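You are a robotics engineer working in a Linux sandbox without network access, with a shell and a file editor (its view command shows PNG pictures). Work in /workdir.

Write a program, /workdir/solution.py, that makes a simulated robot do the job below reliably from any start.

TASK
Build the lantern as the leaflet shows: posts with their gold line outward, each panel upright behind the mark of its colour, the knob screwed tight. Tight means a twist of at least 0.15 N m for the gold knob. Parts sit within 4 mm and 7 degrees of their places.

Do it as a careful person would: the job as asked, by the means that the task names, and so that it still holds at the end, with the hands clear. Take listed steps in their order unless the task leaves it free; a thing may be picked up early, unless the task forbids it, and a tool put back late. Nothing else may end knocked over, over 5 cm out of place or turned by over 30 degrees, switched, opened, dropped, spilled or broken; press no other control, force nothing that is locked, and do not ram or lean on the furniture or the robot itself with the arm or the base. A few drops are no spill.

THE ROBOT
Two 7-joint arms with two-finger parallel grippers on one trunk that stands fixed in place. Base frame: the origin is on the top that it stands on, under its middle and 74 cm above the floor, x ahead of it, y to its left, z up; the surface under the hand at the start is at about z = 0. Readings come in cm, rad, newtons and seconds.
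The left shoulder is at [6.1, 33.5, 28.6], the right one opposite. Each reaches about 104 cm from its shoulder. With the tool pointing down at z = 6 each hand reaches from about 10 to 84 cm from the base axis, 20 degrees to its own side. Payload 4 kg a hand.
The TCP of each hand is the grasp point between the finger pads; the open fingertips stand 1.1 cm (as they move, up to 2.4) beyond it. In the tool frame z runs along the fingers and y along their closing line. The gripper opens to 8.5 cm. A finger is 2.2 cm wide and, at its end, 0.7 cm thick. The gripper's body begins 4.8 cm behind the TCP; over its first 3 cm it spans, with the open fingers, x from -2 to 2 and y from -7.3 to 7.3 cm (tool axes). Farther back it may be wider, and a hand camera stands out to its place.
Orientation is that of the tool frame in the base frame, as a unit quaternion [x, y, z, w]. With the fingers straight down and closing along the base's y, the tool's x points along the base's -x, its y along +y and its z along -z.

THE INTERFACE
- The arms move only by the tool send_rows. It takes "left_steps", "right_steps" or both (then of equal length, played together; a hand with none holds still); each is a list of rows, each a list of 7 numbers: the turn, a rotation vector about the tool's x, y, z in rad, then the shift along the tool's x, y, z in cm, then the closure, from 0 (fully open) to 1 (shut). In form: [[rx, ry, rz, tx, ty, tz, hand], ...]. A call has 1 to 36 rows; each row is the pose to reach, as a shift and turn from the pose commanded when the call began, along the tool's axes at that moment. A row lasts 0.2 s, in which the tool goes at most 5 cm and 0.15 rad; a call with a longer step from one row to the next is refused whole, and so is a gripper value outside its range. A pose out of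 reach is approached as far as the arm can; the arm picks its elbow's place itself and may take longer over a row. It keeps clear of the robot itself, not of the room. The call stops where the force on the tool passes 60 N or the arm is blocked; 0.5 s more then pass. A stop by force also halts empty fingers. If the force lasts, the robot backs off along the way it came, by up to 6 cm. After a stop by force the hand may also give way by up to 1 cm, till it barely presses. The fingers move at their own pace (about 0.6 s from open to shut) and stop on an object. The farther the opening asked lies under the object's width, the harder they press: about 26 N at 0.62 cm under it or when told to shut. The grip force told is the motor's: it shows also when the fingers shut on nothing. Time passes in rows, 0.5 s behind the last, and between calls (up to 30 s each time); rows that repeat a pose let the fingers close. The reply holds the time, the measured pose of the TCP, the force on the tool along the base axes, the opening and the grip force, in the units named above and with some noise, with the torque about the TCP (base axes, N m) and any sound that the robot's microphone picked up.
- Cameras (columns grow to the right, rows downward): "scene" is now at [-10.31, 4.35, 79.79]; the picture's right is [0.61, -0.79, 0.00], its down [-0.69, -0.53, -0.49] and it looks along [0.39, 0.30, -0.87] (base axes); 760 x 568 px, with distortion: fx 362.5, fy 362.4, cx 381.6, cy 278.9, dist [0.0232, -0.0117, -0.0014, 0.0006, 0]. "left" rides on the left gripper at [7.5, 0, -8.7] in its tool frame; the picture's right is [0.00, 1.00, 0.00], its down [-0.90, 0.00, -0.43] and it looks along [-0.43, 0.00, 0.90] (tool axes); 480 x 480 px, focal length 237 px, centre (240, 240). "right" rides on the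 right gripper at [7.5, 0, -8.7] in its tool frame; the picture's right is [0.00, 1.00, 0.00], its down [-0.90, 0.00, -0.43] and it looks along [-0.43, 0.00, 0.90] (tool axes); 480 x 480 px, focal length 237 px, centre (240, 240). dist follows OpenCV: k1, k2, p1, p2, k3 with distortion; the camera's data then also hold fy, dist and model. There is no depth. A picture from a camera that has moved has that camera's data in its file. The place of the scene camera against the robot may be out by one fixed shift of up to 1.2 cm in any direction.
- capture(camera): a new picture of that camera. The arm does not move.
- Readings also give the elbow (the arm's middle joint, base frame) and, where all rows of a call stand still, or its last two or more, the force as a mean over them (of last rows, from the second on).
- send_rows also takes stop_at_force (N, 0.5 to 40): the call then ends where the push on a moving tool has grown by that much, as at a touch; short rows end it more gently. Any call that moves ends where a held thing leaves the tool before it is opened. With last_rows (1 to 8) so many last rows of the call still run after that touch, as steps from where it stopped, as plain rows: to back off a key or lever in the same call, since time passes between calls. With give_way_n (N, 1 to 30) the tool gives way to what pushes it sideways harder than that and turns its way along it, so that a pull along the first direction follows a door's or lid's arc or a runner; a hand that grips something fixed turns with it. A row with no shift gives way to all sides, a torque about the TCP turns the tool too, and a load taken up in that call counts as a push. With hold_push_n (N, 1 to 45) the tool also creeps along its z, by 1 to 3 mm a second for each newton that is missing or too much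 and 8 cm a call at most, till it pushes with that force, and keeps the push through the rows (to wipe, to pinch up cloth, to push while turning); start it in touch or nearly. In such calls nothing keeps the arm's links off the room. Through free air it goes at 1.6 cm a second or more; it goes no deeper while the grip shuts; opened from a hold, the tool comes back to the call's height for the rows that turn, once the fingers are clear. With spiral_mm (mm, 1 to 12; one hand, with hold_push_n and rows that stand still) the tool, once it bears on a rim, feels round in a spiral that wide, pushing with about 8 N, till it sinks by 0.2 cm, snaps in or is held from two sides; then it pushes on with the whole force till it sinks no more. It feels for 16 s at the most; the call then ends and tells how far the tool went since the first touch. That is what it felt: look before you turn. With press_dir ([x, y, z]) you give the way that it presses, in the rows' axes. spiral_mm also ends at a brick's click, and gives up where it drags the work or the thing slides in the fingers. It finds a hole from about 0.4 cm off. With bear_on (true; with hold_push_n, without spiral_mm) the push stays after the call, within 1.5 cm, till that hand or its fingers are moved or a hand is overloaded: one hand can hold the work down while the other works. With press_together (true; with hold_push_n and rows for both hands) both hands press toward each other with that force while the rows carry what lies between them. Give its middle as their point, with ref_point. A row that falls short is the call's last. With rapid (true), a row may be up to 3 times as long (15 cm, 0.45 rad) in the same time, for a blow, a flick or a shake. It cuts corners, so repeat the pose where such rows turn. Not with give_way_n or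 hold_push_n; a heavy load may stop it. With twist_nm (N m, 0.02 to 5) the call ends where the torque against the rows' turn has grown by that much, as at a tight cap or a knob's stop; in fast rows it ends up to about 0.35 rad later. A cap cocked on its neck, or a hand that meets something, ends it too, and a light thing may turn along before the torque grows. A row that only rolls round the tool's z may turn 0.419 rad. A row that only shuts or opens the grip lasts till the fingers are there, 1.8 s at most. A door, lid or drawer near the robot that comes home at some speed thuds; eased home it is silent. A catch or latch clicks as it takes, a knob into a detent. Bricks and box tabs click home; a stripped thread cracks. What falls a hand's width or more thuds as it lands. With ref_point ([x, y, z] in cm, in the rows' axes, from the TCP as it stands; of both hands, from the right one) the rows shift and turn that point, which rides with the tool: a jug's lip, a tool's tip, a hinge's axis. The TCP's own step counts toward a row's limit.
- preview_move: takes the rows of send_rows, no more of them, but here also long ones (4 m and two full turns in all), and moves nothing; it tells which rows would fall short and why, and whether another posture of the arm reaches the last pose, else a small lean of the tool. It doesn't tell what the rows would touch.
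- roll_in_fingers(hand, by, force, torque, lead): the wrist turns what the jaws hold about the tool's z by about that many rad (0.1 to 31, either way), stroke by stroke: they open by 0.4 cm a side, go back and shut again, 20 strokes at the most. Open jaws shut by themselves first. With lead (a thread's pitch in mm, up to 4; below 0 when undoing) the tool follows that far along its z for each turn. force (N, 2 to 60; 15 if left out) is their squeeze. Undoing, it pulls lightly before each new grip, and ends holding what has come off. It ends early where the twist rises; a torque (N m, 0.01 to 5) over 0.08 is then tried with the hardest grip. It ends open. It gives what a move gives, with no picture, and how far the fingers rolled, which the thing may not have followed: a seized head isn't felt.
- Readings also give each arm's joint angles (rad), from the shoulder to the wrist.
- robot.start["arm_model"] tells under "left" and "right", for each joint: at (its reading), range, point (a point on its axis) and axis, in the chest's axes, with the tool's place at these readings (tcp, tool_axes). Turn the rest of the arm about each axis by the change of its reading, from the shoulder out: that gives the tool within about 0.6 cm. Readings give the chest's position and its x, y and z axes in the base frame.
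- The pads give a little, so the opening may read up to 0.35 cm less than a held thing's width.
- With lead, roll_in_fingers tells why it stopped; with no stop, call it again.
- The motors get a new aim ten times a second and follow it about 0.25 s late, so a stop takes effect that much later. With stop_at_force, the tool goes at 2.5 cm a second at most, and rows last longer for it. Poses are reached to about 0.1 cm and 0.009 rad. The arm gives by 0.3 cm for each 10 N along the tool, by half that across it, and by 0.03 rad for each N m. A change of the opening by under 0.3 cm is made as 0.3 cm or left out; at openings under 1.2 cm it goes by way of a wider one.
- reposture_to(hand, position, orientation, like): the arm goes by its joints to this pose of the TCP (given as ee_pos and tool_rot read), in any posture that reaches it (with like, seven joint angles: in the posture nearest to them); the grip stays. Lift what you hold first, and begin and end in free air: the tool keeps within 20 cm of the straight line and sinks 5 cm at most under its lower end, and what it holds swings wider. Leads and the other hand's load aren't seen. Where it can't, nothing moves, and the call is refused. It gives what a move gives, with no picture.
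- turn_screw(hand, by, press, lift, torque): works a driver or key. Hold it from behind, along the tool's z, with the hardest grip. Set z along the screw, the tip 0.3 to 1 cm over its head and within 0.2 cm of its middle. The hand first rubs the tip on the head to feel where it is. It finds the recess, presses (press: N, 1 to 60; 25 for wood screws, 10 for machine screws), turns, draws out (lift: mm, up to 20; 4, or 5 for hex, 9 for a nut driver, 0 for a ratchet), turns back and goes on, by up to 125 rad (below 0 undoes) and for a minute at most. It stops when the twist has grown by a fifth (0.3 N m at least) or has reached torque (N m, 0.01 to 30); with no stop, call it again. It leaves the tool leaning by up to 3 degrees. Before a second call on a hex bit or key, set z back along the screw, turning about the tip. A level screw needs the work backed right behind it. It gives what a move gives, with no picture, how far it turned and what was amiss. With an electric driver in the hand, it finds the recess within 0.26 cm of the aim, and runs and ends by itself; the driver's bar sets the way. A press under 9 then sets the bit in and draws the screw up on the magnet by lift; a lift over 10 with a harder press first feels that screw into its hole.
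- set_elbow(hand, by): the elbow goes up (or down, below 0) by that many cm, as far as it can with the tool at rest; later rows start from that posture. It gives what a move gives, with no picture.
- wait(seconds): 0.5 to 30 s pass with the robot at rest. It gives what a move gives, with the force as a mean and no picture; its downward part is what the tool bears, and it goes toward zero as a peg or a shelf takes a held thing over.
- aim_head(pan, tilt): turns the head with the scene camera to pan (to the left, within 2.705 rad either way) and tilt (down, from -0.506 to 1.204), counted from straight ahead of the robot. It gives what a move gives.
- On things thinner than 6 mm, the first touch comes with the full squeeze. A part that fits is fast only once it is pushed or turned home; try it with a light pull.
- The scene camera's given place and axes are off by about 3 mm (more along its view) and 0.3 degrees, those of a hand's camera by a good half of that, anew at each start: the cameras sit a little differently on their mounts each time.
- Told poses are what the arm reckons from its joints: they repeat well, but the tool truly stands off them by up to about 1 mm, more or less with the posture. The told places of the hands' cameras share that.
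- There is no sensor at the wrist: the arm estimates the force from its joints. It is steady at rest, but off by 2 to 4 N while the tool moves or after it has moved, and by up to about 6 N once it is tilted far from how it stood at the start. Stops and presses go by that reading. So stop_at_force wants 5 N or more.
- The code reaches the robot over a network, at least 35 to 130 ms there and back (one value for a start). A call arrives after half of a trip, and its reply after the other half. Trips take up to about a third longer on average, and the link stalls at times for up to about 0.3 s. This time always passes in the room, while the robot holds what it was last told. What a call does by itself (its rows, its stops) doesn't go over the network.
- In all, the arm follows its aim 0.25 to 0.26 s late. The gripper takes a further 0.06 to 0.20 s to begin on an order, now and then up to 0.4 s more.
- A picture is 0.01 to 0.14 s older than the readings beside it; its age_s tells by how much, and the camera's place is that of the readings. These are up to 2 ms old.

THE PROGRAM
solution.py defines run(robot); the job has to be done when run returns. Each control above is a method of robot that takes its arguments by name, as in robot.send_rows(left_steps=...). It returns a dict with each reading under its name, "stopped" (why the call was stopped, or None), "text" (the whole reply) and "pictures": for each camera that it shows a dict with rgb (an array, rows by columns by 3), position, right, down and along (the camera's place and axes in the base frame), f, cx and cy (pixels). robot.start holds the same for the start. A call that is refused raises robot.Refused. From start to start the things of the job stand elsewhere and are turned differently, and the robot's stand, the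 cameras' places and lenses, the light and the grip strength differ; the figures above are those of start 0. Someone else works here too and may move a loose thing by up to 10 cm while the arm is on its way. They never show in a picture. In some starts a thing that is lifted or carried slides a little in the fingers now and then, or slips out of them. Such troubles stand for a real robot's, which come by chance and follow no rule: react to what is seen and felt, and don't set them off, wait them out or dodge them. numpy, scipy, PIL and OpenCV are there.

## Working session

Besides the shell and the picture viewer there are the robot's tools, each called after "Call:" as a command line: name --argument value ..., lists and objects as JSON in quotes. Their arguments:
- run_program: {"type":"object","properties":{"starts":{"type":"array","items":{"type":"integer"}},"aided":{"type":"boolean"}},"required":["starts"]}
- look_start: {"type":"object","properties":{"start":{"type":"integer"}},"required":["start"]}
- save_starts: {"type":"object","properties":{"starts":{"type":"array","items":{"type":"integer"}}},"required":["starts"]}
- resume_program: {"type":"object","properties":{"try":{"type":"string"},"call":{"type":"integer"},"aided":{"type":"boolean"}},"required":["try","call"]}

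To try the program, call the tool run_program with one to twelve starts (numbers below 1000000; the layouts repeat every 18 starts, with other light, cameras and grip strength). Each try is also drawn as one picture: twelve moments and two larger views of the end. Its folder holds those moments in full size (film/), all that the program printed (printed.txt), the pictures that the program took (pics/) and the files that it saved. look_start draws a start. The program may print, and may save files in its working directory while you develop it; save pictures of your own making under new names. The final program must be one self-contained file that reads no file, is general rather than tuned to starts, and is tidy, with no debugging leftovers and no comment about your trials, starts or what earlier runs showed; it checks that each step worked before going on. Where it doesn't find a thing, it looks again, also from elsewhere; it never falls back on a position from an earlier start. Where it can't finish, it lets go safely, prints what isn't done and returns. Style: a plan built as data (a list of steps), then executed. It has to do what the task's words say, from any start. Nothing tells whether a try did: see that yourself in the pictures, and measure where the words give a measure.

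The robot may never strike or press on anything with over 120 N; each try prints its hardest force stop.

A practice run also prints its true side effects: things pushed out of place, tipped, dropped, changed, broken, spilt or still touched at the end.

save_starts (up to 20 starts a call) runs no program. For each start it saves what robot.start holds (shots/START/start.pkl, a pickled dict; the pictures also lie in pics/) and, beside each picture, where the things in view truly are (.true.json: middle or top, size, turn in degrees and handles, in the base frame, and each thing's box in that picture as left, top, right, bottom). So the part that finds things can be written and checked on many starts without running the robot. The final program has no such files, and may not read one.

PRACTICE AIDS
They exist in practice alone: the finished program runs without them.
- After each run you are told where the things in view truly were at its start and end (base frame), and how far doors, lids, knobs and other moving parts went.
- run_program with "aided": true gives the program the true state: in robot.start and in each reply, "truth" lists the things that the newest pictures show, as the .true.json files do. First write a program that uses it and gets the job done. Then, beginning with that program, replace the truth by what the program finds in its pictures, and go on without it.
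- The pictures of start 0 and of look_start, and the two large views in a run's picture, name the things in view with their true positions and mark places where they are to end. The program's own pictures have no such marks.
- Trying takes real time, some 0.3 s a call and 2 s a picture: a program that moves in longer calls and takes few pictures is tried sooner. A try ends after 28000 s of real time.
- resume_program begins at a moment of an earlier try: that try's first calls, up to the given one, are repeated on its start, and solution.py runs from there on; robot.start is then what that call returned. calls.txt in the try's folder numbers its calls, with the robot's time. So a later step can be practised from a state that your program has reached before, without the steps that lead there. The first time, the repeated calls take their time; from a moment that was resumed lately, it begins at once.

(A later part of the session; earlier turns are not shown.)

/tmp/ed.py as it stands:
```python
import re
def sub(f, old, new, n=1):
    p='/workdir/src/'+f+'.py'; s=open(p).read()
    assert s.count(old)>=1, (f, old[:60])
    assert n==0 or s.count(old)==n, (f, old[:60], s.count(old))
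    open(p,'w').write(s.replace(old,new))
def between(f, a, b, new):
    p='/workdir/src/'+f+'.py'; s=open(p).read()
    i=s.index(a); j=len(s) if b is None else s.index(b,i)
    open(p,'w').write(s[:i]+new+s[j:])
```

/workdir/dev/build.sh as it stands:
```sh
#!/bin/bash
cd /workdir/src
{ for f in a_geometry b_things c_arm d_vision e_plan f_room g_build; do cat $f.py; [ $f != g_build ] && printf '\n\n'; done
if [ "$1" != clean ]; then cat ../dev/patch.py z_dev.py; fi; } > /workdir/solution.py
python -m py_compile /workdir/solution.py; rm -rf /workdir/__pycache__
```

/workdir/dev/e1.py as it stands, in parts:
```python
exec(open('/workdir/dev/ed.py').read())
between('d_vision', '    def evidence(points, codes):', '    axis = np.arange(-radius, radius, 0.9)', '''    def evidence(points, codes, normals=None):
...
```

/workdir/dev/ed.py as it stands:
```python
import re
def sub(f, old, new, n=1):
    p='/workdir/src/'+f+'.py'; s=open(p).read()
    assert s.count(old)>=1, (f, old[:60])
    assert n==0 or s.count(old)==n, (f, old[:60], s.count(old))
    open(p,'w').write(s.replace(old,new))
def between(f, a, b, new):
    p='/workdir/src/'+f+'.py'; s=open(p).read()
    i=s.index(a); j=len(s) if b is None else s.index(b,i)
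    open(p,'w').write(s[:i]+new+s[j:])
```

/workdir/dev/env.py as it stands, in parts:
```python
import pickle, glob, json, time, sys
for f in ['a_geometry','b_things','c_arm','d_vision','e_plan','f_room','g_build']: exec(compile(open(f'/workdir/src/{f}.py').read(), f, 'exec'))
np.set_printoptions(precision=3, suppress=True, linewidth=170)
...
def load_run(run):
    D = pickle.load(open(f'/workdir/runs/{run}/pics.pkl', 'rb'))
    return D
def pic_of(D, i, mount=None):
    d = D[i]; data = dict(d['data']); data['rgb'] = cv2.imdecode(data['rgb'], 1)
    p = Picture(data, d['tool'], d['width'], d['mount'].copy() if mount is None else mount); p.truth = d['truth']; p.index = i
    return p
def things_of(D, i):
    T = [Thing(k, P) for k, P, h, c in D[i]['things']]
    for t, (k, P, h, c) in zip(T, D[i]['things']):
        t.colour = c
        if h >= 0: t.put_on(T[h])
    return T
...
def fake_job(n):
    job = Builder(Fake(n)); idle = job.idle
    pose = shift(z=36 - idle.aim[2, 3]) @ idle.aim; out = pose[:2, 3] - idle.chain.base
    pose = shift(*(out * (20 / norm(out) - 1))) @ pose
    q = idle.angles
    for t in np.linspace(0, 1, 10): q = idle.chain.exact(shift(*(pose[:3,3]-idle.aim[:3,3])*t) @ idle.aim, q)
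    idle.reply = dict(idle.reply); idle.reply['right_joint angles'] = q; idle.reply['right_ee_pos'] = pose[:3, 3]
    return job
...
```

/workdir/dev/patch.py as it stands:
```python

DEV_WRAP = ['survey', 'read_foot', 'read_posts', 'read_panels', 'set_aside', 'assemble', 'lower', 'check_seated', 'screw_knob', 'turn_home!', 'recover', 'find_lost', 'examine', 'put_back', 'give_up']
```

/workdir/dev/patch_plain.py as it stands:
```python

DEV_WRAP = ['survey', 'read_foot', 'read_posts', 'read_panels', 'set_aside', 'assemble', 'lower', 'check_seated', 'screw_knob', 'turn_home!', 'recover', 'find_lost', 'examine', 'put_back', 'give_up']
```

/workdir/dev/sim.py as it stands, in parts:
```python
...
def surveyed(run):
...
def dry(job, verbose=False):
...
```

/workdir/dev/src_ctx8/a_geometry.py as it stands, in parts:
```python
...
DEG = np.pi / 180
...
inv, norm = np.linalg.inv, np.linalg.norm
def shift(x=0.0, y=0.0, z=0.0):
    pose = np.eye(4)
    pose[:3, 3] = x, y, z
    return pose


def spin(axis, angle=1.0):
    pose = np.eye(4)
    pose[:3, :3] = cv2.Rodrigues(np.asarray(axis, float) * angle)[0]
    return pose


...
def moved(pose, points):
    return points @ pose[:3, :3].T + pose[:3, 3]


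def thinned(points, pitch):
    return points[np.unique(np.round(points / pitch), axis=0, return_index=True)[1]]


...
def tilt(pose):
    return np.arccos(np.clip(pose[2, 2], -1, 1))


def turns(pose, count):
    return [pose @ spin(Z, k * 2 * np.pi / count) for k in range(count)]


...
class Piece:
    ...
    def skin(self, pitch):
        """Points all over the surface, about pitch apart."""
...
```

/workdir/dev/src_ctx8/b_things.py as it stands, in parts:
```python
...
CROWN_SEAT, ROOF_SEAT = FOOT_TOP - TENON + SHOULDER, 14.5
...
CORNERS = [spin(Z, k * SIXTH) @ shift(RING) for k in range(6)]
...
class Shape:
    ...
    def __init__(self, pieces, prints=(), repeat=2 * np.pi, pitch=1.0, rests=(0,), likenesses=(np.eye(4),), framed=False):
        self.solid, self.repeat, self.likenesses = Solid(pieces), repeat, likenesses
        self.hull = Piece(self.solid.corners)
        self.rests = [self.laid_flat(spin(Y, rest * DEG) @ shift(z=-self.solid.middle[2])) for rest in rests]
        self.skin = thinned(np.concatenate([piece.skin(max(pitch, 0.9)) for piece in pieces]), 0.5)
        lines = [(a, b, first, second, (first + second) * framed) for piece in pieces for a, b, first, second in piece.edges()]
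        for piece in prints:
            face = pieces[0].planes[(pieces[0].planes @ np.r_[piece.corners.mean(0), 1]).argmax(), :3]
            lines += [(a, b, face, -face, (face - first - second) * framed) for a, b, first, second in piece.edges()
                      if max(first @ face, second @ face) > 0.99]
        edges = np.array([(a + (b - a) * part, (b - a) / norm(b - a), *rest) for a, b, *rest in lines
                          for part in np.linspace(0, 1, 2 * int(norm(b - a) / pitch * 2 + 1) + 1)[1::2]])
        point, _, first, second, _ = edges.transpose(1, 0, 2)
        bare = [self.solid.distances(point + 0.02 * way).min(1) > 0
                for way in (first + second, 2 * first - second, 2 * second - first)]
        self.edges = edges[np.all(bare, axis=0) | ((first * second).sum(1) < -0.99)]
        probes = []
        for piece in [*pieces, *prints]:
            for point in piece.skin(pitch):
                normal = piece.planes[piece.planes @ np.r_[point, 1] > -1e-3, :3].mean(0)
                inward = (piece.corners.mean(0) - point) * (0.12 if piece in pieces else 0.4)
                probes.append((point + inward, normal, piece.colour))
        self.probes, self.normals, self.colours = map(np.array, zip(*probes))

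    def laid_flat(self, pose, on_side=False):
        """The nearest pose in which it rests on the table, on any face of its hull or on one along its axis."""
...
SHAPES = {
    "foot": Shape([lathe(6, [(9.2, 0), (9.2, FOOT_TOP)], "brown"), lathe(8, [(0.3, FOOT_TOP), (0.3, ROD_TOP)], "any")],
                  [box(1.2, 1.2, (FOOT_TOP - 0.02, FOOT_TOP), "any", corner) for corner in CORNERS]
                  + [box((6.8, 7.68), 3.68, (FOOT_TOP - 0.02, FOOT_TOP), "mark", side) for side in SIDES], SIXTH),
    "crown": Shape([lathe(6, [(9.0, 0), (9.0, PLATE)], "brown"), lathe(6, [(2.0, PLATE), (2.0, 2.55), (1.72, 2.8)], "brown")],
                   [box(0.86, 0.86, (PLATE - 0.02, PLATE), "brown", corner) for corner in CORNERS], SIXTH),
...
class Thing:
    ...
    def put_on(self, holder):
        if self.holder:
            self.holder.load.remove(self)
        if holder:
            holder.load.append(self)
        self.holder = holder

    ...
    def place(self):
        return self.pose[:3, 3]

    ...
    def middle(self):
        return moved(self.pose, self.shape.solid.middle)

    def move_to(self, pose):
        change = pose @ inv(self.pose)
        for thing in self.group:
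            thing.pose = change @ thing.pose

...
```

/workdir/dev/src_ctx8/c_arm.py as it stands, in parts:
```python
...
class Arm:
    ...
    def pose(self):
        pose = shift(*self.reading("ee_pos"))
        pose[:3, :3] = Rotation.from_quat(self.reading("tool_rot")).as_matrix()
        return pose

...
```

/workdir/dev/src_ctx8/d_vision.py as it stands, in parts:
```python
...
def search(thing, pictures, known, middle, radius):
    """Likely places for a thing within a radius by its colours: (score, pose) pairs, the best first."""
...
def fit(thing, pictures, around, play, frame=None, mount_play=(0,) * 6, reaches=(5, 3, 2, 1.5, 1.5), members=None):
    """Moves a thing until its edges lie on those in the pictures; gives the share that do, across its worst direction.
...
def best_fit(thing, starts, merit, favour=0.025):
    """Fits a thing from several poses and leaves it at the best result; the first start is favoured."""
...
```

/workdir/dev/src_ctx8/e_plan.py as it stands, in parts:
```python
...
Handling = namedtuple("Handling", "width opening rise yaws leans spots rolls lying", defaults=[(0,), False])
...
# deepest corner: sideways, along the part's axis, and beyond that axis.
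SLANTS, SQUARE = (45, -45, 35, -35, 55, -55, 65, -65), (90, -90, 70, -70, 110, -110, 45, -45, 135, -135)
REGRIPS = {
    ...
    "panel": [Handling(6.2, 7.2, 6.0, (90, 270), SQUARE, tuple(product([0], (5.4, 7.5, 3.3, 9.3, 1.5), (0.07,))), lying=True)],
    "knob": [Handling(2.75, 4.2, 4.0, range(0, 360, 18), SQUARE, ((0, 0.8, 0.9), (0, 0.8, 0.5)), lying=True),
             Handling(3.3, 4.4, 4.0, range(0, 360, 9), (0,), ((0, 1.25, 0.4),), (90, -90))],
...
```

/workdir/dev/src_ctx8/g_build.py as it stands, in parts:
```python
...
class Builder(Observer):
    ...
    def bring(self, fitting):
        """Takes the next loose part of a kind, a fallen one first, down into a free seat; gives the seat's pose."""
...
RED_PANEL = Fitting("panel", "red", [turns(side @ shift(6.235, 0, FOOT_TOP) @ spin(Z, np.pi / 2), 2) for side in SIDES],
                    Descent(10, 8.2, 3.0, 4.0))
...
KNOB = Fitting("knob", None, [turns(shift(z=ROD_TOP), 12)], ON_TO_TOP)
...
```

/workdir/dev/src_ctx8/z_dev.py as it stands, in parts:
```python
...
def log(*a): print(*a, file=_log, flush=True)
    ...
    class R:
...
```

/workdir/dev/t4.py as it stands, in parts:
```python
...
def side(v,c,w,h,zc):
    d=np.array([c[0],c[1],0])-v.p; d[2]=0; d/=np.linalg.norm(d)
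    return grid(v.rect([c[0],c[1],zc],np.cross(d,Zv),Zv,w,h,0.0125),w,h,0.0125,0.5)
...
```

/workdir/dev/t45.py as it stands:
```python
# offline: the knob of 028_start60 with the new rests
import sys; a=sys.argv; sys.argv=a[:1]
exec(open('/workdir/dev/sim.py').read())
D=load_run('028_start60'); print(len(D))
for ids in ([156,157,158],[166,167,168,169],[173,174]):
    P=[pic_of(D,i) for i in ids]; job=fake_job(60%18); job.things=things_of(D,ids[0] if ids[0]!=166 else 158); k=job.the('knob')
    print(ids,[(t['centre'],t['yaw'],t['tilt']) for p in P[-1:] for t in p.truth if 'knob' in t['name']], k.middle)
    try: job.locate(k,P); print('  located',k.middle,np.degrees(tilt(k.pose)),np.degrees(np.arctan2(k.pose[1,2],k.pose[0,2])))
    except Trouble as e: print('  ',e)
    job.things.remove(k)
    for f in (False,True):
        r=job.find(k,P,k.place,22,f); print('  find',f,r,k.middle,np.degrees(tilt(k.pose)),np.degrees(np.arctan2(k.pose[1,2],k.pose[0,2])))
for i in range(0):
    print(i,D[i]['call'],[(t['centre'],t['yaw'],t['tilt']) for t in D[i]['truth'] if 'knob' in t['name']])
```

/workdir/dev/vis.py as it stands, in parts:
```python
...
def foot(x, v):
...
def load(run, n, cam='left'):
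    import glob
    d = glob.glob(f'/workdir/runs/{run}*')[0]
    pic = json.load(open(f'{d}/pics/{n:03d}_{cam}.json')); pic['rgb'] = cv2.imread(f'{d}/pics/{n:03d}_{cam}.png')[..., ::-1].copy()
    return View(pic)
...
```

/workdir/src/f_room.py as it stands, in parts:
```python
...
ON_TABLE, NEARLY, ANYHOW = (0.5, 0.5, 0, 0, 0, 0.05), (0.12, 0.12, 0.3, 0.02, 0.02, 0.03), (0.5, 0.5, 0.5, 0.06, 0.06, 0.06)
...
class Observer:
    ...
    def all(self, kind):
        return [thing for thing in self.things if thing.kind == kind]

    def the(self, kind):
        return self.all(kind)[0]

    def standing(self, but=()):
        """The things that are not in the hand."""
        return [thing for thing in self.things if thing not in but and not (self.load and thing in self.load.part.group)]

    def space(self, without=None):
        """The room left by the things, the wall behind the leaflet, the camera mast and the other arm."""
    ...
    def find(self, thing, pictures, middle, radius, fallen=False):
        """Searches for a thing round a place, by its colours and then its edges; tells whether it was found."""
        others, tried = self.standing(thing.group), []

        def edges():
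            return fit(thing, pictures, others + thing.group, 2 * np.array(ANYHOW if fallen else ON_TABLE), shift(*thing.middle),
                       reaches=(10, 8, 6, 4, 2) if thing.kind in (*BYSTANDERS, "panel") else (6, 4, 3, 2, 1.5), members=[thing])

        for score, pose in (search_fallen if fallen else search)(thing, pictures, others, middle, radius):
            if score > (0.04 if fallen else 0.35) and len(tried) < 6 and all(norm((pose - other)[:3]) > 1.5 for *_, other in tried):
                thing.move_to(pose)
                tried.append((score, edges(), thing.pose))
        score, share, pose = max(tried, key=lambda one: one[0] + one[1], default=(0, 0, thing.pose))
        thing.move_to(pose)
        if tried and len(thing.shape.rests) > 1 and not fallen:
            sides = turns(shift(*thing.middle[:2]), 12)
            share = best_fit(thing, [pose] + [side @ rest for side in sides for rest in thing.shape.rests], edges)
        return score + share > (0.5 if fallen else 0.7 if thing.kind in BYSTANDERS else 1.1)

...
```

```bash
cd /workdir && cat > dev/t48.py <<'E'
# knob from scratch in its close views
exec(open('/workdir/dev/env.py').read())
import os,re
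sets=[]
for f in sorted(glob.glob('/workdir/runs/02[0-8]_start*/log.txt')):
    run=f.split('/')[3]
    if not os.path.exists(f'/workdir/runs/{run}/pics.pkl'): continue
    L=open(f).read().split('\n'); D=None
    for k,l in enumerate(L):
        if l.startswith('  pinch knob') and 'lean 0' not in l:
            m=next((re.search(r'\[(\d+)(?:, (\d+))?\]',x) for x in L[k::-1] if re.match(r'  (fit|best) knob',x)),None)
            ids=[int(x) for x in m.groups() if x]; D=D or load_run(run)
            nxt=things_of(D,ids[-1]); 
            sets.append((run,ids,[D[i] for i in ids]))
sets.append(('028_start60',[173,174],None))
pickle.dump([s[:2] for s in sets],open('/workdir/dev/knobsets.pkl','wb')); print(len(sets),[s[:2] for s in sets])
E
python dev/t48.py; ls runs | tail -30
```

```text
12 [('025_start47', [179, 180]), ('025_start47', [184, 185]), ('028_start54', [188, 189]), ('028_start56', [169, 170]), ('028_start58', [200, 201]), ('028_start58', [205, 206]), ('028_start60', [173, 174]), ('028_start64', [158, 159]), ('028_start64', [163, 164]), ('028_start65', [154, 155]), ('028_start65', [159, 160]), ('028_start60', [173, 174])]
023_start29
024_start29
025_start36
025_start39
025_start43
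025_start47
025_start49
025_start53
026_start22
026_start28
026_start31
026_start34
026_start36
026_start39
027_start22
027_start28
027_start36
027_start39
028_start54
028_start55
028_start56
028_start57
028_start58
028_start59
028_start60
028_start61
028_start62
028_start63
028_start64
028_start65
```

```bash
cd /workdir && cat > dev/t49.py <<'E'
exec(open('/workdir/dev/env.py').read())
sets=pickle.load(open('/workdir/dev/knobsets.pkl','rb'))[:-1]+[('028_start60',[156,157]),('028_start60',[158,159]),('028_start60',[171,172])]
for run,ids in sets:
    D=load_run(run); job=fake_job(int(run.split('start')[1])%18); P=[pic_of(D,i) for i in ids]
    job.things=things_of(D,ids[-1]); k=job.the('knob')
    if run=='028_start60': k.move_to(shift(39.6,56.73)@spin(Z,147*DEG)@k.shape.rests[2])
    ref=fit(k,P,job.things,ON_TABLE,shift(*k.middle)); R=k.pose; m=k.middle; job.things.remove(k)
    C=search(k,P,job.standing(),k.middle,13); out=[]
    for reaches,pl in (((6,4,3,2,1.5),1),((10,7,4,3,2,1.5),1),((10,7,4,3,2,1.5),3),((14,10,6,4,2,1.5),3)):
        def edges(): return fit(k,P,job.things+[k],2*np.array(ON_TABLE)*(1,1,1,1,1,pl),shift(*k.middle),reaches=reaches)
        k.move_to(C[0][1]); c=k.middle
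        s=best_fit(k,[k.pose]+[side@rest for side in turns(shift(*c[:2]),12) for rest in k.shape.rests],edges)
        out.append('%.2f %.1f %2.0f'%(s,norm(k.middle-m),np.degrees(np.arccos(min(1,k.pose[:3,2]@R[:3,2])))))
    print(run,ids,'ref %.2f tilt %.0f | colour off %.1f |'%(ref,np.degrees(tilt(R)),norm(c-m)),' | '.join(out),flush=True)
E
python dev/t49.py
```

```text
025_start47 [179, 180] ref 0.81 tilt 90 | colour off 0.2 | 0.83 0.0  0 | 0.82 0.0  0 | 0.82 0.0  0 | 0.83 0.0  0
025_start47 [184, 185] ref 0.66 tilt 90 | colour off 1.5 | 0.63 1.0 159 | 0.65 1.0 159 | 0.64 1.0 159 | 0.64 1.0 159
028_start54 [188, 189] ref 0.77 tilt 0 | colour off 0.5 | 0.81 0.0  0 | 0.81 0.0  0 | 0.81 0.0  0 | 0.82 0.0  0
028_start56 [169, 170] ref 0.63 tilt 90 | colour off 0.2 | 0.69 0.1  1 | 0.69 0.1  1 | 0.71 0.1  1 | 0.69 0.1  0
028_start58 [200, 201] ref 0.77 tilt 90 | colour off 0.2 | 0.79 0.0  1 | 0.78 0.0  1 | 0.78 0.0  0 | 0.77 0.0  0
028_start58 [205, 206] ref 0.77 tilt 90 | colour off 0.1 | 0.79 0.0  0 | 0.79 0.0  0 | 0.79 0.0  0 | 0.77 0.0  0
028_start60 [173, 174] ref 0.72 tilt 111 | colour off 0.9 | 0.73 0.0  0 | 0.72 0.0  0 | 0.72 0.0  0 | 0.73 0.0  1
028_start64 [158, 159] ref 0.85 tilt 90 | colour off 0.0 | 0.89 0.0  0 | 0.89 0.0  1 | 0.89 0.0  0 | 0.88 0.0  0
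028_start64 [163, 164] ref 0.74 tilt 90 | colour off 1.7 | 0.68 1.7 176 | 0.75 0.0  0 | 0.72 1.6 167 | 0.74 0.0  1
028_start65 [154, 155] ref 0.82 tilt 90 | colour off 0.2 | 0.83 0.0  0 | 0.81 0.0  0 | 0.81 0.0  0 | 0.82 0.0  0
028_start65 [159, 160] ref 0.68 tilt 90 | colour off 0.3 | 0.71 0.0  0 | 0.73 0.0  0 | 0.70 0.0  0 | 0.70 0.0  0
028_start60 [156, 157] ref 0.61 tilt 111 | colour off 0.9 | 0.68 0.1  1 | 0.64 0.0  0 | 0.68 0.1  1 | 0.62 0.0  1
028_start60 [158, 159] ref 0.62 tilt 111 | colour off 0.4 | 0.62 0.0  0 | 0.64 0.0  0 | 0.63 0.0  0 | 0.62 0.0  0
028_start60 [171, 172] ref 0.67 tilt 111 | colour off 0.5 | 0.64 0.0  0 | 0.64 0.0  1 | 0.66 0.0  1 | 0.67 0.0  0
```

```bash
cd /workdir && sed -e 's/for reaches,pl in .*/for reaches,pz in (((6,4,3,2,1.5),0.8),((10,7,4,3,2,1.5),0.8),((10,7,4,3,2,1.5),1.2),((10,8,6,4,2),1.0)):/' -e 's/1,1,1,1,1,pl/1,1,1,1,1,1/' -e 's/\[side@rest for side in turns(shift(\*c\[:2\]),12)/[side@shift(*-moved(rest,pz*Z)[:2])@rest for side in turns(shift(*moved(k.pose,pz*Z)[:2]),12)/' dev/t49.py > dev/t50.py; python dev/t50.py; python -c "
exec(open('/workdir/dev/env.py').read())
print(SHAPES['knob'].skin.mean(0), SHAPES['knob'].solid.corners.mean(0))"
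```

```text
025_start47 [179, 180] ref 0.81 tilt 90 | colour off 0.2 | 0.82 0.0  0 | 0.82 0.0  0 | 0.82 0.0  0 | 0.82 0.0  0
025_start47 [184, 185] ref 0.66 tilt 90 | colour off 1.5 | 0.68 0.0  0 | 0.67 0.0  0 | 0.68 0.0  1 | 0.66 0.0  1
028_start54 [188, 189] ref 0.77 tilt 0 | colour off 0.5 | 0.81 0.0  0 | 0.81 0.0  0 | 0.81 0.0  0 | 0.81 0.0  0
028_start56 [169, 170] ref 0.63 tilt 90 | colour off 0.2 | 0.68 0.1  2 | 0.69 0.1  1 | 0.69 0.1  2 | 0.71 0.1  1
028_start58 [200, 201] ref 0.77 tilt 90 | colour off 0.2 | 0.78 0.0  1 | 0.77 0.0  1 | 0.78 0.0  1 | 0.78 0.0  1
028_start58 [205, 206] ref 0.77 tilt 90 | colour off 0.1 | 0.79 0.0  0 | 0.79 0.0  0 | 0.79 0.0  0 | 0.78 0.0  0
028_start60 [173, 174] ref 0.72 tilt 111 | colour off 0.9 | 0.74 0.0  0 | 0.74 0.0  0 | 0.72 0.0  0 | 0.75 0.0  0
028_start64 [158, 159] ref 0.85 tilt 90 | colour off 0.0 | 0.89 0.0  0 | 0.89 0.0  1 | 0.89 0.0  1 | 0.89 0.0  0
028_start64 [163, 164] ref 0.74 tilt 90 | colour off 1.7 | 0.75 0.0  0 | 0.74 0.0  0 | 0.76 0.0  0 | 0.70 1.6 166
028_start65 [154, 155] ref 0.82 tilt 90 | colour off 0.2 | 0.81 0.0  0 | 0.82 0.0  0 | 0.82 0.0  0 | 0.81 0.0  0
028_start65 [159, 160] ref 0.68 tilt 90 | colour off 0.3 | 0.71 0.0  0 | 0.73 0.0  0 | 0.73 0.0  0 | 0.69 0.0  0
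028_start60 [156, 157] ref 0.61 tilt 111 | colour off 0.9 | 0.67 0.1  1 | 0.63 0.0  0 | 0.64 0.0  0 | 0.63 0.0  0
028_start60 [158, 159] ref 0.62 tilt 111 | colour off 0.4 | 0.61 0.0  0 | 0.64 0.0  0 | 0.63 0.0  0 | 0.62 0.0  0
028_start60 [171, 172] ref 0.67 tilt 111 | colour off 0.5 | 0.65 0.0  0 | 0.65 0.0  0 | 0.62 0.0  0 | 0.65 0.0  0
[0.004 0.028 1.073] [-0.     0.     1.671]
```

```bash
cd /workdir && python - <<'E'
exec(open('/workdir/dev/ed.py').read())
sub('b_things','''        self.rests = [self.laid_flat(spin(Y, rest * DEG) @ shift(z=-self.solid.middle[2])) for rest in rests]
        self.skin = thinned(np.concatenate([piece.skin(max(pitch, 0.9)) for piece in pieces]), 0.5)
''','''        self.skin = thinned(np.concatenate([piece.skin(max(pitch, 0.9)) for piece in pieces]), 0.5)
        self.bulk = self.skin.mean(0) * Z
        self.rests = [self.laid_flat(spin(Y, rest * DEG) @ shift(*-self.bulk)) for rest in rests]
''')
sub('f_room','sides = turns(shift(*thing.middle[:2]), 12)','sides = turns(shift(*moved(pose, thing.shape.bulk)[:2]), 12)')
E
python dev/t45.py; (python dev/sim2.py knob 022_start18 021_start1 021_start2 022_start21 021_start4 022_start23 > dev/o1.txt 2>&1 & python dev/sim2.py knob 021_start6 020_start7 021_start8 020_start9 021_start10 021_start11 > dev/o2.txt 2>&1; wait; cat dev/o1.txt dev/o2.txt)
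```

```text
248
[156, 157, 158] [] [31.531 55.75   1.33 ]
  located [39.73  56.588  1.162] 110.55046953410152 146.36150447037102
  find False True [39.728 56.591  1.162] 110.55046953410152 146.70999847846338
  find True True [40.11  56.709  1.974] 55.79579185885591 118.22334423074209
[166, 167, 168, 169] [] [40.142 56.291  1.33 ]
  located [39.571 56.746  1.162] 110.55046953410154 146.67571470602832
  find False True [39.57  56.746  1.162] 110.55046953410152 146.59903287719342
  find True True [39.579 56.745  1.234] 111.056372589219 147.47793004786752
[173, 174] [] [38.558 57.363  1.353]
  located [39.674 56.681  1.162] 110.55046953410152 146.45043361575148
  find False True [39.674 56.682  1.162] 110.55046953410152 146.86042100796456
  find True True [41.692 55.651  1.26 ] 105.2682483554229 -17.254171638763392
t18 r 22 gap 1.6 17s kn4@70 [ASIDE knob True by 15 tilt 90] kn4@-45 [ASIDE knob True by 2 tilt 0] kn4@0 OK
t18 r 20 gap 4.5 21s kn5@70 [ASIDE knob True by 18 tilt 90] kn4@45 [ASIDE knob True by 2 tilt 0] kn4@0 OK
t18 r 19 gap 3.1 5s kn8@-45 [ASIDE knob True by 18 tilt 0] kn4@0 OK
rt1 r 37 gap 4.2 13s kn1@-90 [ASIDE knob True by 4 tilt 90] kn4@-45 [ASIDE knob True by 3 tilt 0] kn2@0 OK
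rt1 r 40 gap 2.4 19s kn4@70 [ASIDE knob True by 33 tilt 90] kn7@-45 [ASIDE knob True by 2 tilt 0] kn3@0 OK
rt1 r 40 gap 4.7 5s kn5@45 [ASIDE knob True by 4 tilt 0] kn2@0 OK
rt2 r 40 gap 5.4 10s kn1@90 [ASIDE knob True by 2 tilt 90] kn7@45 [ASIDE knob True by 2 tilt 0] kn2@0 OK
rt2 r 45 gap 8.8 8s kn1@90 [ASIDE knob True by 9 tilt 90] kn4@-45 [ASIDE knob True by 1 tilt 0] kn2@0 OK
rt2 r 37 gap 7.8 7s kn1@-90 [ASIDE knob True by 2 tilt 90] kn4@-45 [ASIDE knob True by 2 tilt 0] kn2@0 OK
t21 r 47 gap 8.1 7s kn1@-90 [ASIDE knob True by 2 tilt 90] kn4@-45 [ASIDE knob True by 2 tilt 0] kn2@0 OK
t21 r 47 gap 2.2 4s kn7@45 [ASIDE knob True by 6 tilt 0] kn2@0 OK
t21 r 41 gap 5.6 2s kn5@-45 [ASIDE knob True by 2 tilt 0] kn2@0 OK
rt4 r 43 gap 8.2 2s kn4@-45 [ASIDE knob True by 3 tilt 0] kn2@0 OK
rt4 r 43 gap 9.0 3s kn6@-45 [ASIDE knob True by 10 tilt 0] kn2@0 OK
rt4 r 35 gap 2.8 7s kn2@-90 [ASIDE knob True by 7 tilt 90] kn4@-45 [ASIDE knob True by 2 tilt 0] kn2@0 OK
t23 r 53 gap 1.1 11s kn3@70 [ASIDE knob True by 7 tilt 90] kn5@45 [ASIDE knob True by 3 tilt 0] kn2@0 OK
t23 r 55 gap 3.0 7s kn6@90 [ASIDE knob True by 6 tilt 90] kn4@-45 [ASIDE knob True by 2 tilt 0] kn2@0 OK
t23 r 51 gap 3.8 8s kn3@90 [ASIDE knob True by 4 tilt 90] kn4@-45 [ASIDE knob True by 2 tilt 0] kn2@0 OK
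rt6 r 39 gap 8.4 8s kn1@90 [ASIDE knob True by 3 tilt 90] kn4@-45 [ASIDE knob True by 3 tilt 0] kn2@0 OK
rt6 r 39 gap 7.8 7s kn1@90 [ASIDE knob True by 2 tilt 90] kn5@-45 [ASIDE knob True by 3 tilt 0] kn2@0 OK
rt6 r 35 gap 4.7 28s kn1@-90 [ASIDE knob True by 4 tilt 90] kn6@45 [ASIDE knob True by 2 tilt 0] kn2@0 OK
rt7 r 47 gap 8.7 7s kn0@-90 [ASIDE knob True by 2 tilt 90] kn4@-45 [ASIDE knob True by 2 tilt 0] kn2@0 OK
rt7 r 50 gap 4.9 6s kn1@90 [ASIDE knob True by 3 tilt 90] kn4@-45 [ASIDE knob True by 2 tilt 0] kn2@0 OK
rt7 r 50 gap 6.9 5s kn1@-90 [ASIDE knob True by 3 tilt 90] kn4@-45 [ASIDE knob True by 2 tilt 0] kn2@0 OK
rt8 r 43 gap 5.1 45s kn1@70 [ASIDE knob True by 1 tilt 90] kn8@45 [ASIDE knob True by 2 tilt 0] kn2@0 OK
rt8 r 40 gap 3.8 11s kn1@-90 [ASIDE knob True by 2 tilt 90] kn4@-45 [ASIDE knob True by 2 tilt 0] kn2@0 OK
rt8 r 47 gap 6.0 10s kn1@-90 [ASIDE knob True by 4 tilt 90] kn4@-45 [ASIDE knob True by 2 tilt 0] kn2@0 OK
rt9 r 52 gap 8.5 2s [ASIDE knob False by 0 tilt 90] no grip takes the knob off its place
rt9 r 56 gap 4.6 2s [ASIDE knob False by 0 tilt 90] no grip takes the knob off its place
rt9 r 51 gap 8.4 2s [ASIDE knob False by 0 tilt 90] no grip takes the knob off its place
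t10 r 35 gap 5.6 4s kn5@-45 [ASIDE knob True by 6 tilt 0] kn2@0 OK
t10 r 29 gap 2.9 4s kn5@-45 [ASIDE knob True by 10 tilt 0] kn2@0 OK
t10 r 34 gap 7.1 6s kn8@45 [ASIDE knob True by 5 tilt 0] kn2@0 OK
t11 r 46 gap 2.6 16s kn3@70 [ASIDE knob True by 25 tilt 90] kn5@45 [ASIDE knob True by 2 tilt 0] kn3@0 OK
t11 r 48 gap 1.6 7s kn2@70 [ASIDE knob True by 8 tilt 90] kn4@-45 [ASIDE knob True by 2 tilt 0] kn2@0 OK
t11 r 45 gap 4.2 8s kn1@90 [ASIDE knob True by 4 tilt 90] kn4@-45 [ASIDE knob True by 2 tilt 0] kn2@0 OK
```

```bash
cd /workdir && cat > dev/sim3.py <<'E'
# kinematic dry run: the knob near the built lantern
import sys; a=sys.argv; sys.argv=a[:1]
exec(open('/workdir/dev/sim.py').read())
rng=np.random.default_rng(int(a[1]))
for run in a[2:]:
  for rep in range(4):
    job=surveyed(run); out,st=dry(job); foot=job.the('foot')
    for p,c in zip(job.all('post'),CORNERS): p.move_to(foot.pose@c@shift(z=.6)); p.put_on(foot)
    job.the('lamp').move_to(foot.pose@shift(z=2)); job.the('lamp').put_on(foot)
    for p,c in zip(job.all('panel'),RED_PANEL.seats): p.move_to(foot.pose@c[0]); p.put_on(foot)
    for k,z in (('crown',CROWN_SEAT),('roof',ROOF_SEAT)): job.the(k).move_to(foot.pose@shift(z=z)); job.the(k).put_on(foot)
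    part=job.the('knob'); home=part.place.copy(); sp=job.space(part); r=rng.uniform(11.5,16); rest=part.shape.rests[rng.integers(3)]
    for _ in range(500):
        part.move_to(shift(*foot.place)@spin(Z,rng.random()*6.3)@shift(r)@spin(Z,rng.random()*6.3)@rest)
        pts=moved(part.pose,part.shape.skin)*(1,1,0)
        if cKDTree(sp.points[:,:2]).query(pts[:,:2])[0].min()>.5 and norm(part.place-home)<max(12,norm(foot.place-home)-r+3): break
    t0=time.time(); rr=norm(part.place[:2]-job.chain.base); t=np.degrees(tilt(part.pose)); o=(part.middle-foot.place)[:2]/r
    d=np.degrees(np.arccos(np.clip(o@part.pose[:2,2],-1,1)))
    try: job.bring(KNOB); out.append('OK')
    except Trouble as e: out.append(str(e))
    print(run[-3:],'reach %.0f r %.1f tilt %.0f dir %.0f %.0fs'%(rr,r,t,d,time.time()-t0),*out,flush=True)
E
(python dev/sim3.py 1 021_start1 021_start2 022_start21 021_start4 022_start23 > dev/o1.txt 2>&1 & python dev/sim3.py 2 021_start6 020_start7 021_start8 021_start10 021_start11 > dev/o2.txt 2>&1; wait; cat dev/o1.txt dev/o2.txt)
```

```text
rt1 reach 48 r 13.8 tilt 111 dir 143 7s kn4@-45 [ASIDE knob False by 0 tilt 111] no grip takes the knob off its place
rt1 reach 38 r 15.2 tilt 111 dir 149 10s kn4@-45 [ASIDE knob False by 0 tilt 111] no grip takes the knob off its place
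rt1 reach 38 r 11.6 tilt 111 dir 48 5s kn5@-45 [ASIDE knob False by 0 tilt 111] no grip takes the knob off its place
rt1 reach 35 r 13.3 tilt 111 dir 14 6s kn7@45 [ASIDE knob False by 0 tilt 111] no grip takes the knob off its place
rt2 reach 35 r 15.8 tilt 0 dir 90 3s kn3@0 OK
rt2 reach 37 r 12.2 tilt 111 dir 150 5s kn5@-45 [ASIDE knob False by 0 tilt 111] no grip takes the knob off its place
rt2 reach 38 r 11.8 tilt 90 dir 161 10s kn5@45 [ASIDE knob False by 0 tilt 90] no grip takes the knob off its place
rt2 reach 46 r 14.9 tilt 90 dir 112 8s kn3@70 [ASIDE knob True by 6 tilt 90] kn7@45 [ASIDE knob True by 2 tilt 0] kn2@0 OK
t21 reach 42 r 14.6 tilt 111 dir 14 9s kn1@-90 [ASIDE knob True by 4 tilt 90] kn4@-45 [ASIDE knob True by 2 tilt 0] kn2@0 OK
t21 reach 40 r 12.7 tilt 0 dir 90 7s kn4@20 [ASIDE knob True by 7 tilt 0] kn2@0 OK
t21 reach 39 r 14.3 tilt 111 dir 48 10s kn1@-90 [ASIDE knob True by 7 tilt 90] kn4@-45 [ASIDE knob True by 2 tilt 0] kn2@0 OK
t21 reach 44 r 14.3 tilt 90 dir 147 15s kn3@70 [ASIDE knob True by 31 tilt 90] kn5@-45 [ASIDE knob True by 3 tilt 0] kn4@0 OK
rt4 reach 47 r 14.5 tilt 90 dir 147 13s kn3@70 [ASIDE knob True by 10 tilt 90] kn7@-45 [ASIDE knob True by 2 tilt 0] kn2@0 OK
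rt4 reach 40 r 15.9 tilt 90 dir 104 8s kn2@90 [ASIDE knob True by 4 tilt 90] kn6@45 [ASIDE knob True by 2 tilt 0] kn2@0 OK
rt4 reach 41 r 15.3 tilt 111 dir 82 8s kn4@-70 [ASIDE knob True by 4 tilt 90] kn4@-45 [ASIDE knob True by 2 tilt 0] kn2@0 OK
rt4 reach 41 r 15.3 tilt 0 dir 90 8s kn3@20 [ASIDE knob True by 6 tilt 0] kn2@0 OK
t23 reach 45 r 14.3 tilt 111 dir 108 12s kn5@45 [ASIDE knob True by 19 tilt 90] kn4@-45 [ASIDE knob True by 2 tilt 0] kn4@0 OK
t23 reach 55 r 13.3 tilt 111 dir 123 10s kn6@45 [ASIDE knob True by 9 tilt 90] kn5@-45 [ASIDE knob True by 2 tilt 0] kn2@0 OK
t23 reach 48 r 13.2 tilt 90 dir 0 14s kn5@-70 [ASIDE knob True by 17 tilt 90] kn4@45 [ASIDE knob True by 2 tilt 0] kn2@0 OK
t23 reach 54 r 13.7 tilt 90 dir 83 8s kn5@-90 [ASIDE knob True by 8 tilt 90] kn6@-45 [ASIDE knob True by 2 tilt 0] kn2@0 OK
rt6 reach 41 r 12.7 tilt 0 dir 90 9s kn4@20 [ASIDE knob True by 7 tilt 0] kn2@0 OK
rt6 reach 37 r 13.4 tilt 0 dir 90 9s kn6@45 [ASIDE knob True by 18 tilt 0] kn3@0 OK
rt6 reach 41 r 15.0 tilt 111 dir 154 8s kn4@-45 [ASIDE knob False by 0 tilt 111] no grip takes the knob off its place
rt6 reach 36 r 14.2 tilt 0 dir 90 8s kn5@-20 [ASIDE knob True by 17 tilt 0] kn3@0 OK
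rt7 reach 47 r 12.0 tilt 90 dir 0 4s kn4@-45 [ASIDE knob True by 10 tilt 0] kn2@0 OK
rt7 reach 54 r 14.2 tilt 0 dir 90 8s kn4@20 [ASIDE knob True by 9 tilt 0] kn2@0 OK
rt7 reach 54 r 15.0 tilt 0 dir 90 7s kn4@20 [ASIDE knob True by 9 tilt 0] kn2@0 OK
rt7 reach 53 r 15.2 tilt 0 dir 90 1s kn4@0 OK
rt8 reach 40 r 13.3 tilt 111 dir 13 33s kn7@-90 [ASIDE knob True by 17 tilt 90] kn7@45 [ASIDE knob True by 2 tilt 0] kn3@0 OK
rt8 reach 48 r 12.2 tilt 90 dir 154 27s kn7@70 [ASIDE knob True by 31 tilt 90] kn6@45 [ASIDE knob True by 2 tilt 0] kn3@0 OK
rt8 reach 37 r 15.1 tilt 111 dir 73 10s kn5@-70 [ASIDE knob True by 15 tilt 90] kn6@45 [ASIDE knob True by 2 tilt 0] kn3@0 OK
rt8 reach 38 r 13.3 tilt 111 dir 101 11s kn4@-70 [ASIDE knob True by 17 tilt 90] kn5@45 [ASIDE knob True by 2 tilt 0] kn3@0 OK
t10 reach 38 r 12.0 tilt 90 dir 62 5s kn5@-45 [ASIDE knob True by 9 tilt 0] kn2@0 OK
t10 reach 45 r 12.0 tilt 0 dir 90 9s kn5@-45 [ASIDE knob True by 7 tilt 0] kn2@0 OK
t10 reach 42 r 11.9 tilt 111 dir 144 17s kn13@45 [ASIDE knob True by 6 tilt 90] kn8@45 [ASIDE knob True by 2 tilt 0] kn2@0 OK
t10 reach 32 r 15.8 tilt 90 dir 113 10s kn4@90 [ASIDE knob True by 11 tilt 90] kn5@-45 [ASIDE knob True by 2 tilt 0] kn2@0 OK
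t11 reach 44 r 13.7 tilt 90 dir 125 15s kn3@70 [ASIDE knob True by 21 tilt 90] kn5@45 [ASIDE knob True by 2 tilt 0] kn3@0 OK
t11 reach 45 r 12.4 tilt 111 dir 65 12s kn6@70 [ASIDE knob True by 10 tilt 90] kn4@-45 [ASIDE knob True by 2 tilt 0] kn2@0 OK
t11 reach 52 r 15.1 tilt 90 dir 115 7s kn20@0 [ASIDE knob True by 13 tilt 90] kn8@45 [ASIDE knob True by 2 tilt 0] kn2@0 OK
t11 reach 44 r 14.8 tilt 90 dir 141 10s kn3@70 [ASIDE knob True by 5 tilt 90] kn4@-45 [ASIDE knob True by 2 tilt 0] kn2@0 OK
```

```bash
cd /workdir && sed -e 's/^    try: job.bring(KNOB).*/    sp=job.space(part)\n    print(run,"r %.1f tilt %.0f dir %.0f"%(r,t,d),"near",[(x.kind,round(cKDTree(moved(x.pose,x.shape.skin)[:,:2]).query(part.middle[:2])[0],1)) for x in job.things if not x.holder and x is not part and cKDTree(moved(x.pose,x.shape.skin)[:,:2]).query(part.middle[:2])[0]<12])\n    for h in REGRIPS["knob"]+FLAT_GRIPS["knob"]+[FLAT_GRIPS["knob"][0]._replace(leans=[s*l for l in range(20,170,10) for s in (1,-1)],yaws=range(0,360,9))]:\n        ok=[round(np.degrees(np.arccos(-g.pose[2,2]))) for g in grasps(h) if sp.access(part.pose@g.pose,h,h.rise)[1] is not None]; print("    ",len(ok),sorted(set(ok)))\n    continue/' -e '/except Trouble as e: out/d' dev/sim3.py > dev/sim4.py; python dev/sim4.py 1 021_start1 021_start2
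```

```text
021_start1 r 13.8 tilt 111 dir 143 near [('foot', 5.1), ('post rack', 9.8)]
     0 []
     5 [135]
     0 []Traceback (most recent call last):
  File "/workdir/dev/sim4.py", line 22, in <module>
    ok=[round(np.degrees(np.arccos(-g.pose[2,2]))) for g in grasps(h) if sp.access(part.pose@g.pose,h,h.rise)[1] is not None]; print("    ",len(ok),sorted(set(ok)))
                                                            ~~~~~~^^^
TypeError: unhashable type: 'list'
```

```bash
cd /workdir && sed -i -e 's/leans=\[s\*l for l in range(20,170,10) for s in (1,-1)\]/leans=tuple(s*l for l in range(20,170,10) for s in (1,-1))/' dev/sim4.py; python dev/sim4.py 1 021_start1 021_start2
```

```text
021_start1 r 13.8 tilt 111 dir 143 near [('foot', 5.1), ('post rack', 9.8)]
     0 []
     5 [135]
     0 []
     36 [120, 130, 140, 150, 160]
021_start1 r 15.2 tilt 111 dir 149 near [('foot', 6.3), ('panel rack', 7.5)]
     0 []
     4 [135]
     0 []
     56 [120, 130, 140, 150, 160]
021_start1 r 11.6 tilt 111 dir 48 near [('foot', 4.0), ('panel rack', 4.8)]
     0 []
     0 []
     0 []
     0 []
021_start1 r 13.3 tilt 111 dir 14 near [('foot', 5.5), ('panel rack', 2.0)]
     0 []
     0 []
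     0 []
     1 [80]
021_start2 r 15.8 tilt 0 dir 90 near [('foot', 7.9), ('panel rack', 4.5)]
     24 [20, 45]
     0 []
     0 []
     0 []
021_start2 r 12.2 tilt 111 dir 150 near [('foot', 3.7), ('panel rack', 8.2)]
     0 []
     1 [135]
     0 []
     2 [130, 140]
021_start2 r 11.8 tilt 90 dir 161 near [('foot', 3.0), ('panel rack', 8.7)]
     0 []
     0 []
     0 []
     1 [120]
021_start2 r 14.9 tilt 90 dir 112 near [('foot', 6.7), ('post rack', 11.8)]
     0 []
     12 [70, 90, 110, 135]
     10 [90]
     55 [70, 80, 90, 100, 110, 120, 130]
```

```bash
cd /workdir && python - <<'E'
exec(open('/workdir/dev/ed.py').read())
sub('e_plan','(90, -90, 70, -70, 110, -110, 45, -45, 135, -135)','(90, -90, 70, -70, 110, -110, 122, -122, 45, -45, 135, -135)')
sub('e_plan','Handling(2.75, 4.2, 4.0, range(0, 360, 18), SQUARE','Handling(2.75, 4.2, 4.0, range(0, 360, 9), SQUARE')
E
python dev/sim3.py 1 021_start1 021_start2; cp dev/patch_plain.py dev/patch.py; dev/build.sh
```

```text
rt1 reach 48 r 13.8 tilt 111 dir 143 7s kn5@58 [ASIDE knob True by 2 tilt 90] kn4@-45 [ASIDE knob True by 2 tilt 0] kn2@0 OK
rt1 reach 38 r 15.2 tilt 111 dir 149 13s kn13@58 [ASIDE knob True by 32 tilt 90] kn6@45 [ASIDE knob True by 6 tilt 0] kn3@0 OK
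rt1 reach 38 r 11.6 tilt 111 dir 48 3s kn5@-45 [ASIDE knob False by 0 tilt 111] no grip takes the knob off its place
rt1 reach 35 r 13.3 tilt 111 dir 14 3s kn7@45 [ASIDE knob False by 0 tilt 111] no grip takes the knob off its place
rt2 reach 35 r 15.8 tilt 0 dir 90 1s kn3@0 OK
rt2 reach 37 r 12.2 tilt 111 dir 150 3s kn5@-45 [ASIDE knob False by 0 tilt 111] no grip takes the knob off its place
rt2 reach 38 r 11.8 tilt 90 dir 161 6s kn5@45 [ASIDE knob False by 0 tilt 90] no grip takes the knob off its place
rt2 reach 46 r 14.9 tilt 90 dir 112 7s kn1@90 [ASIDE knob True by 6 tilt 90] kn7@45 [ASIDE knob True by 2 tilt 0] kn2@0 OK
```

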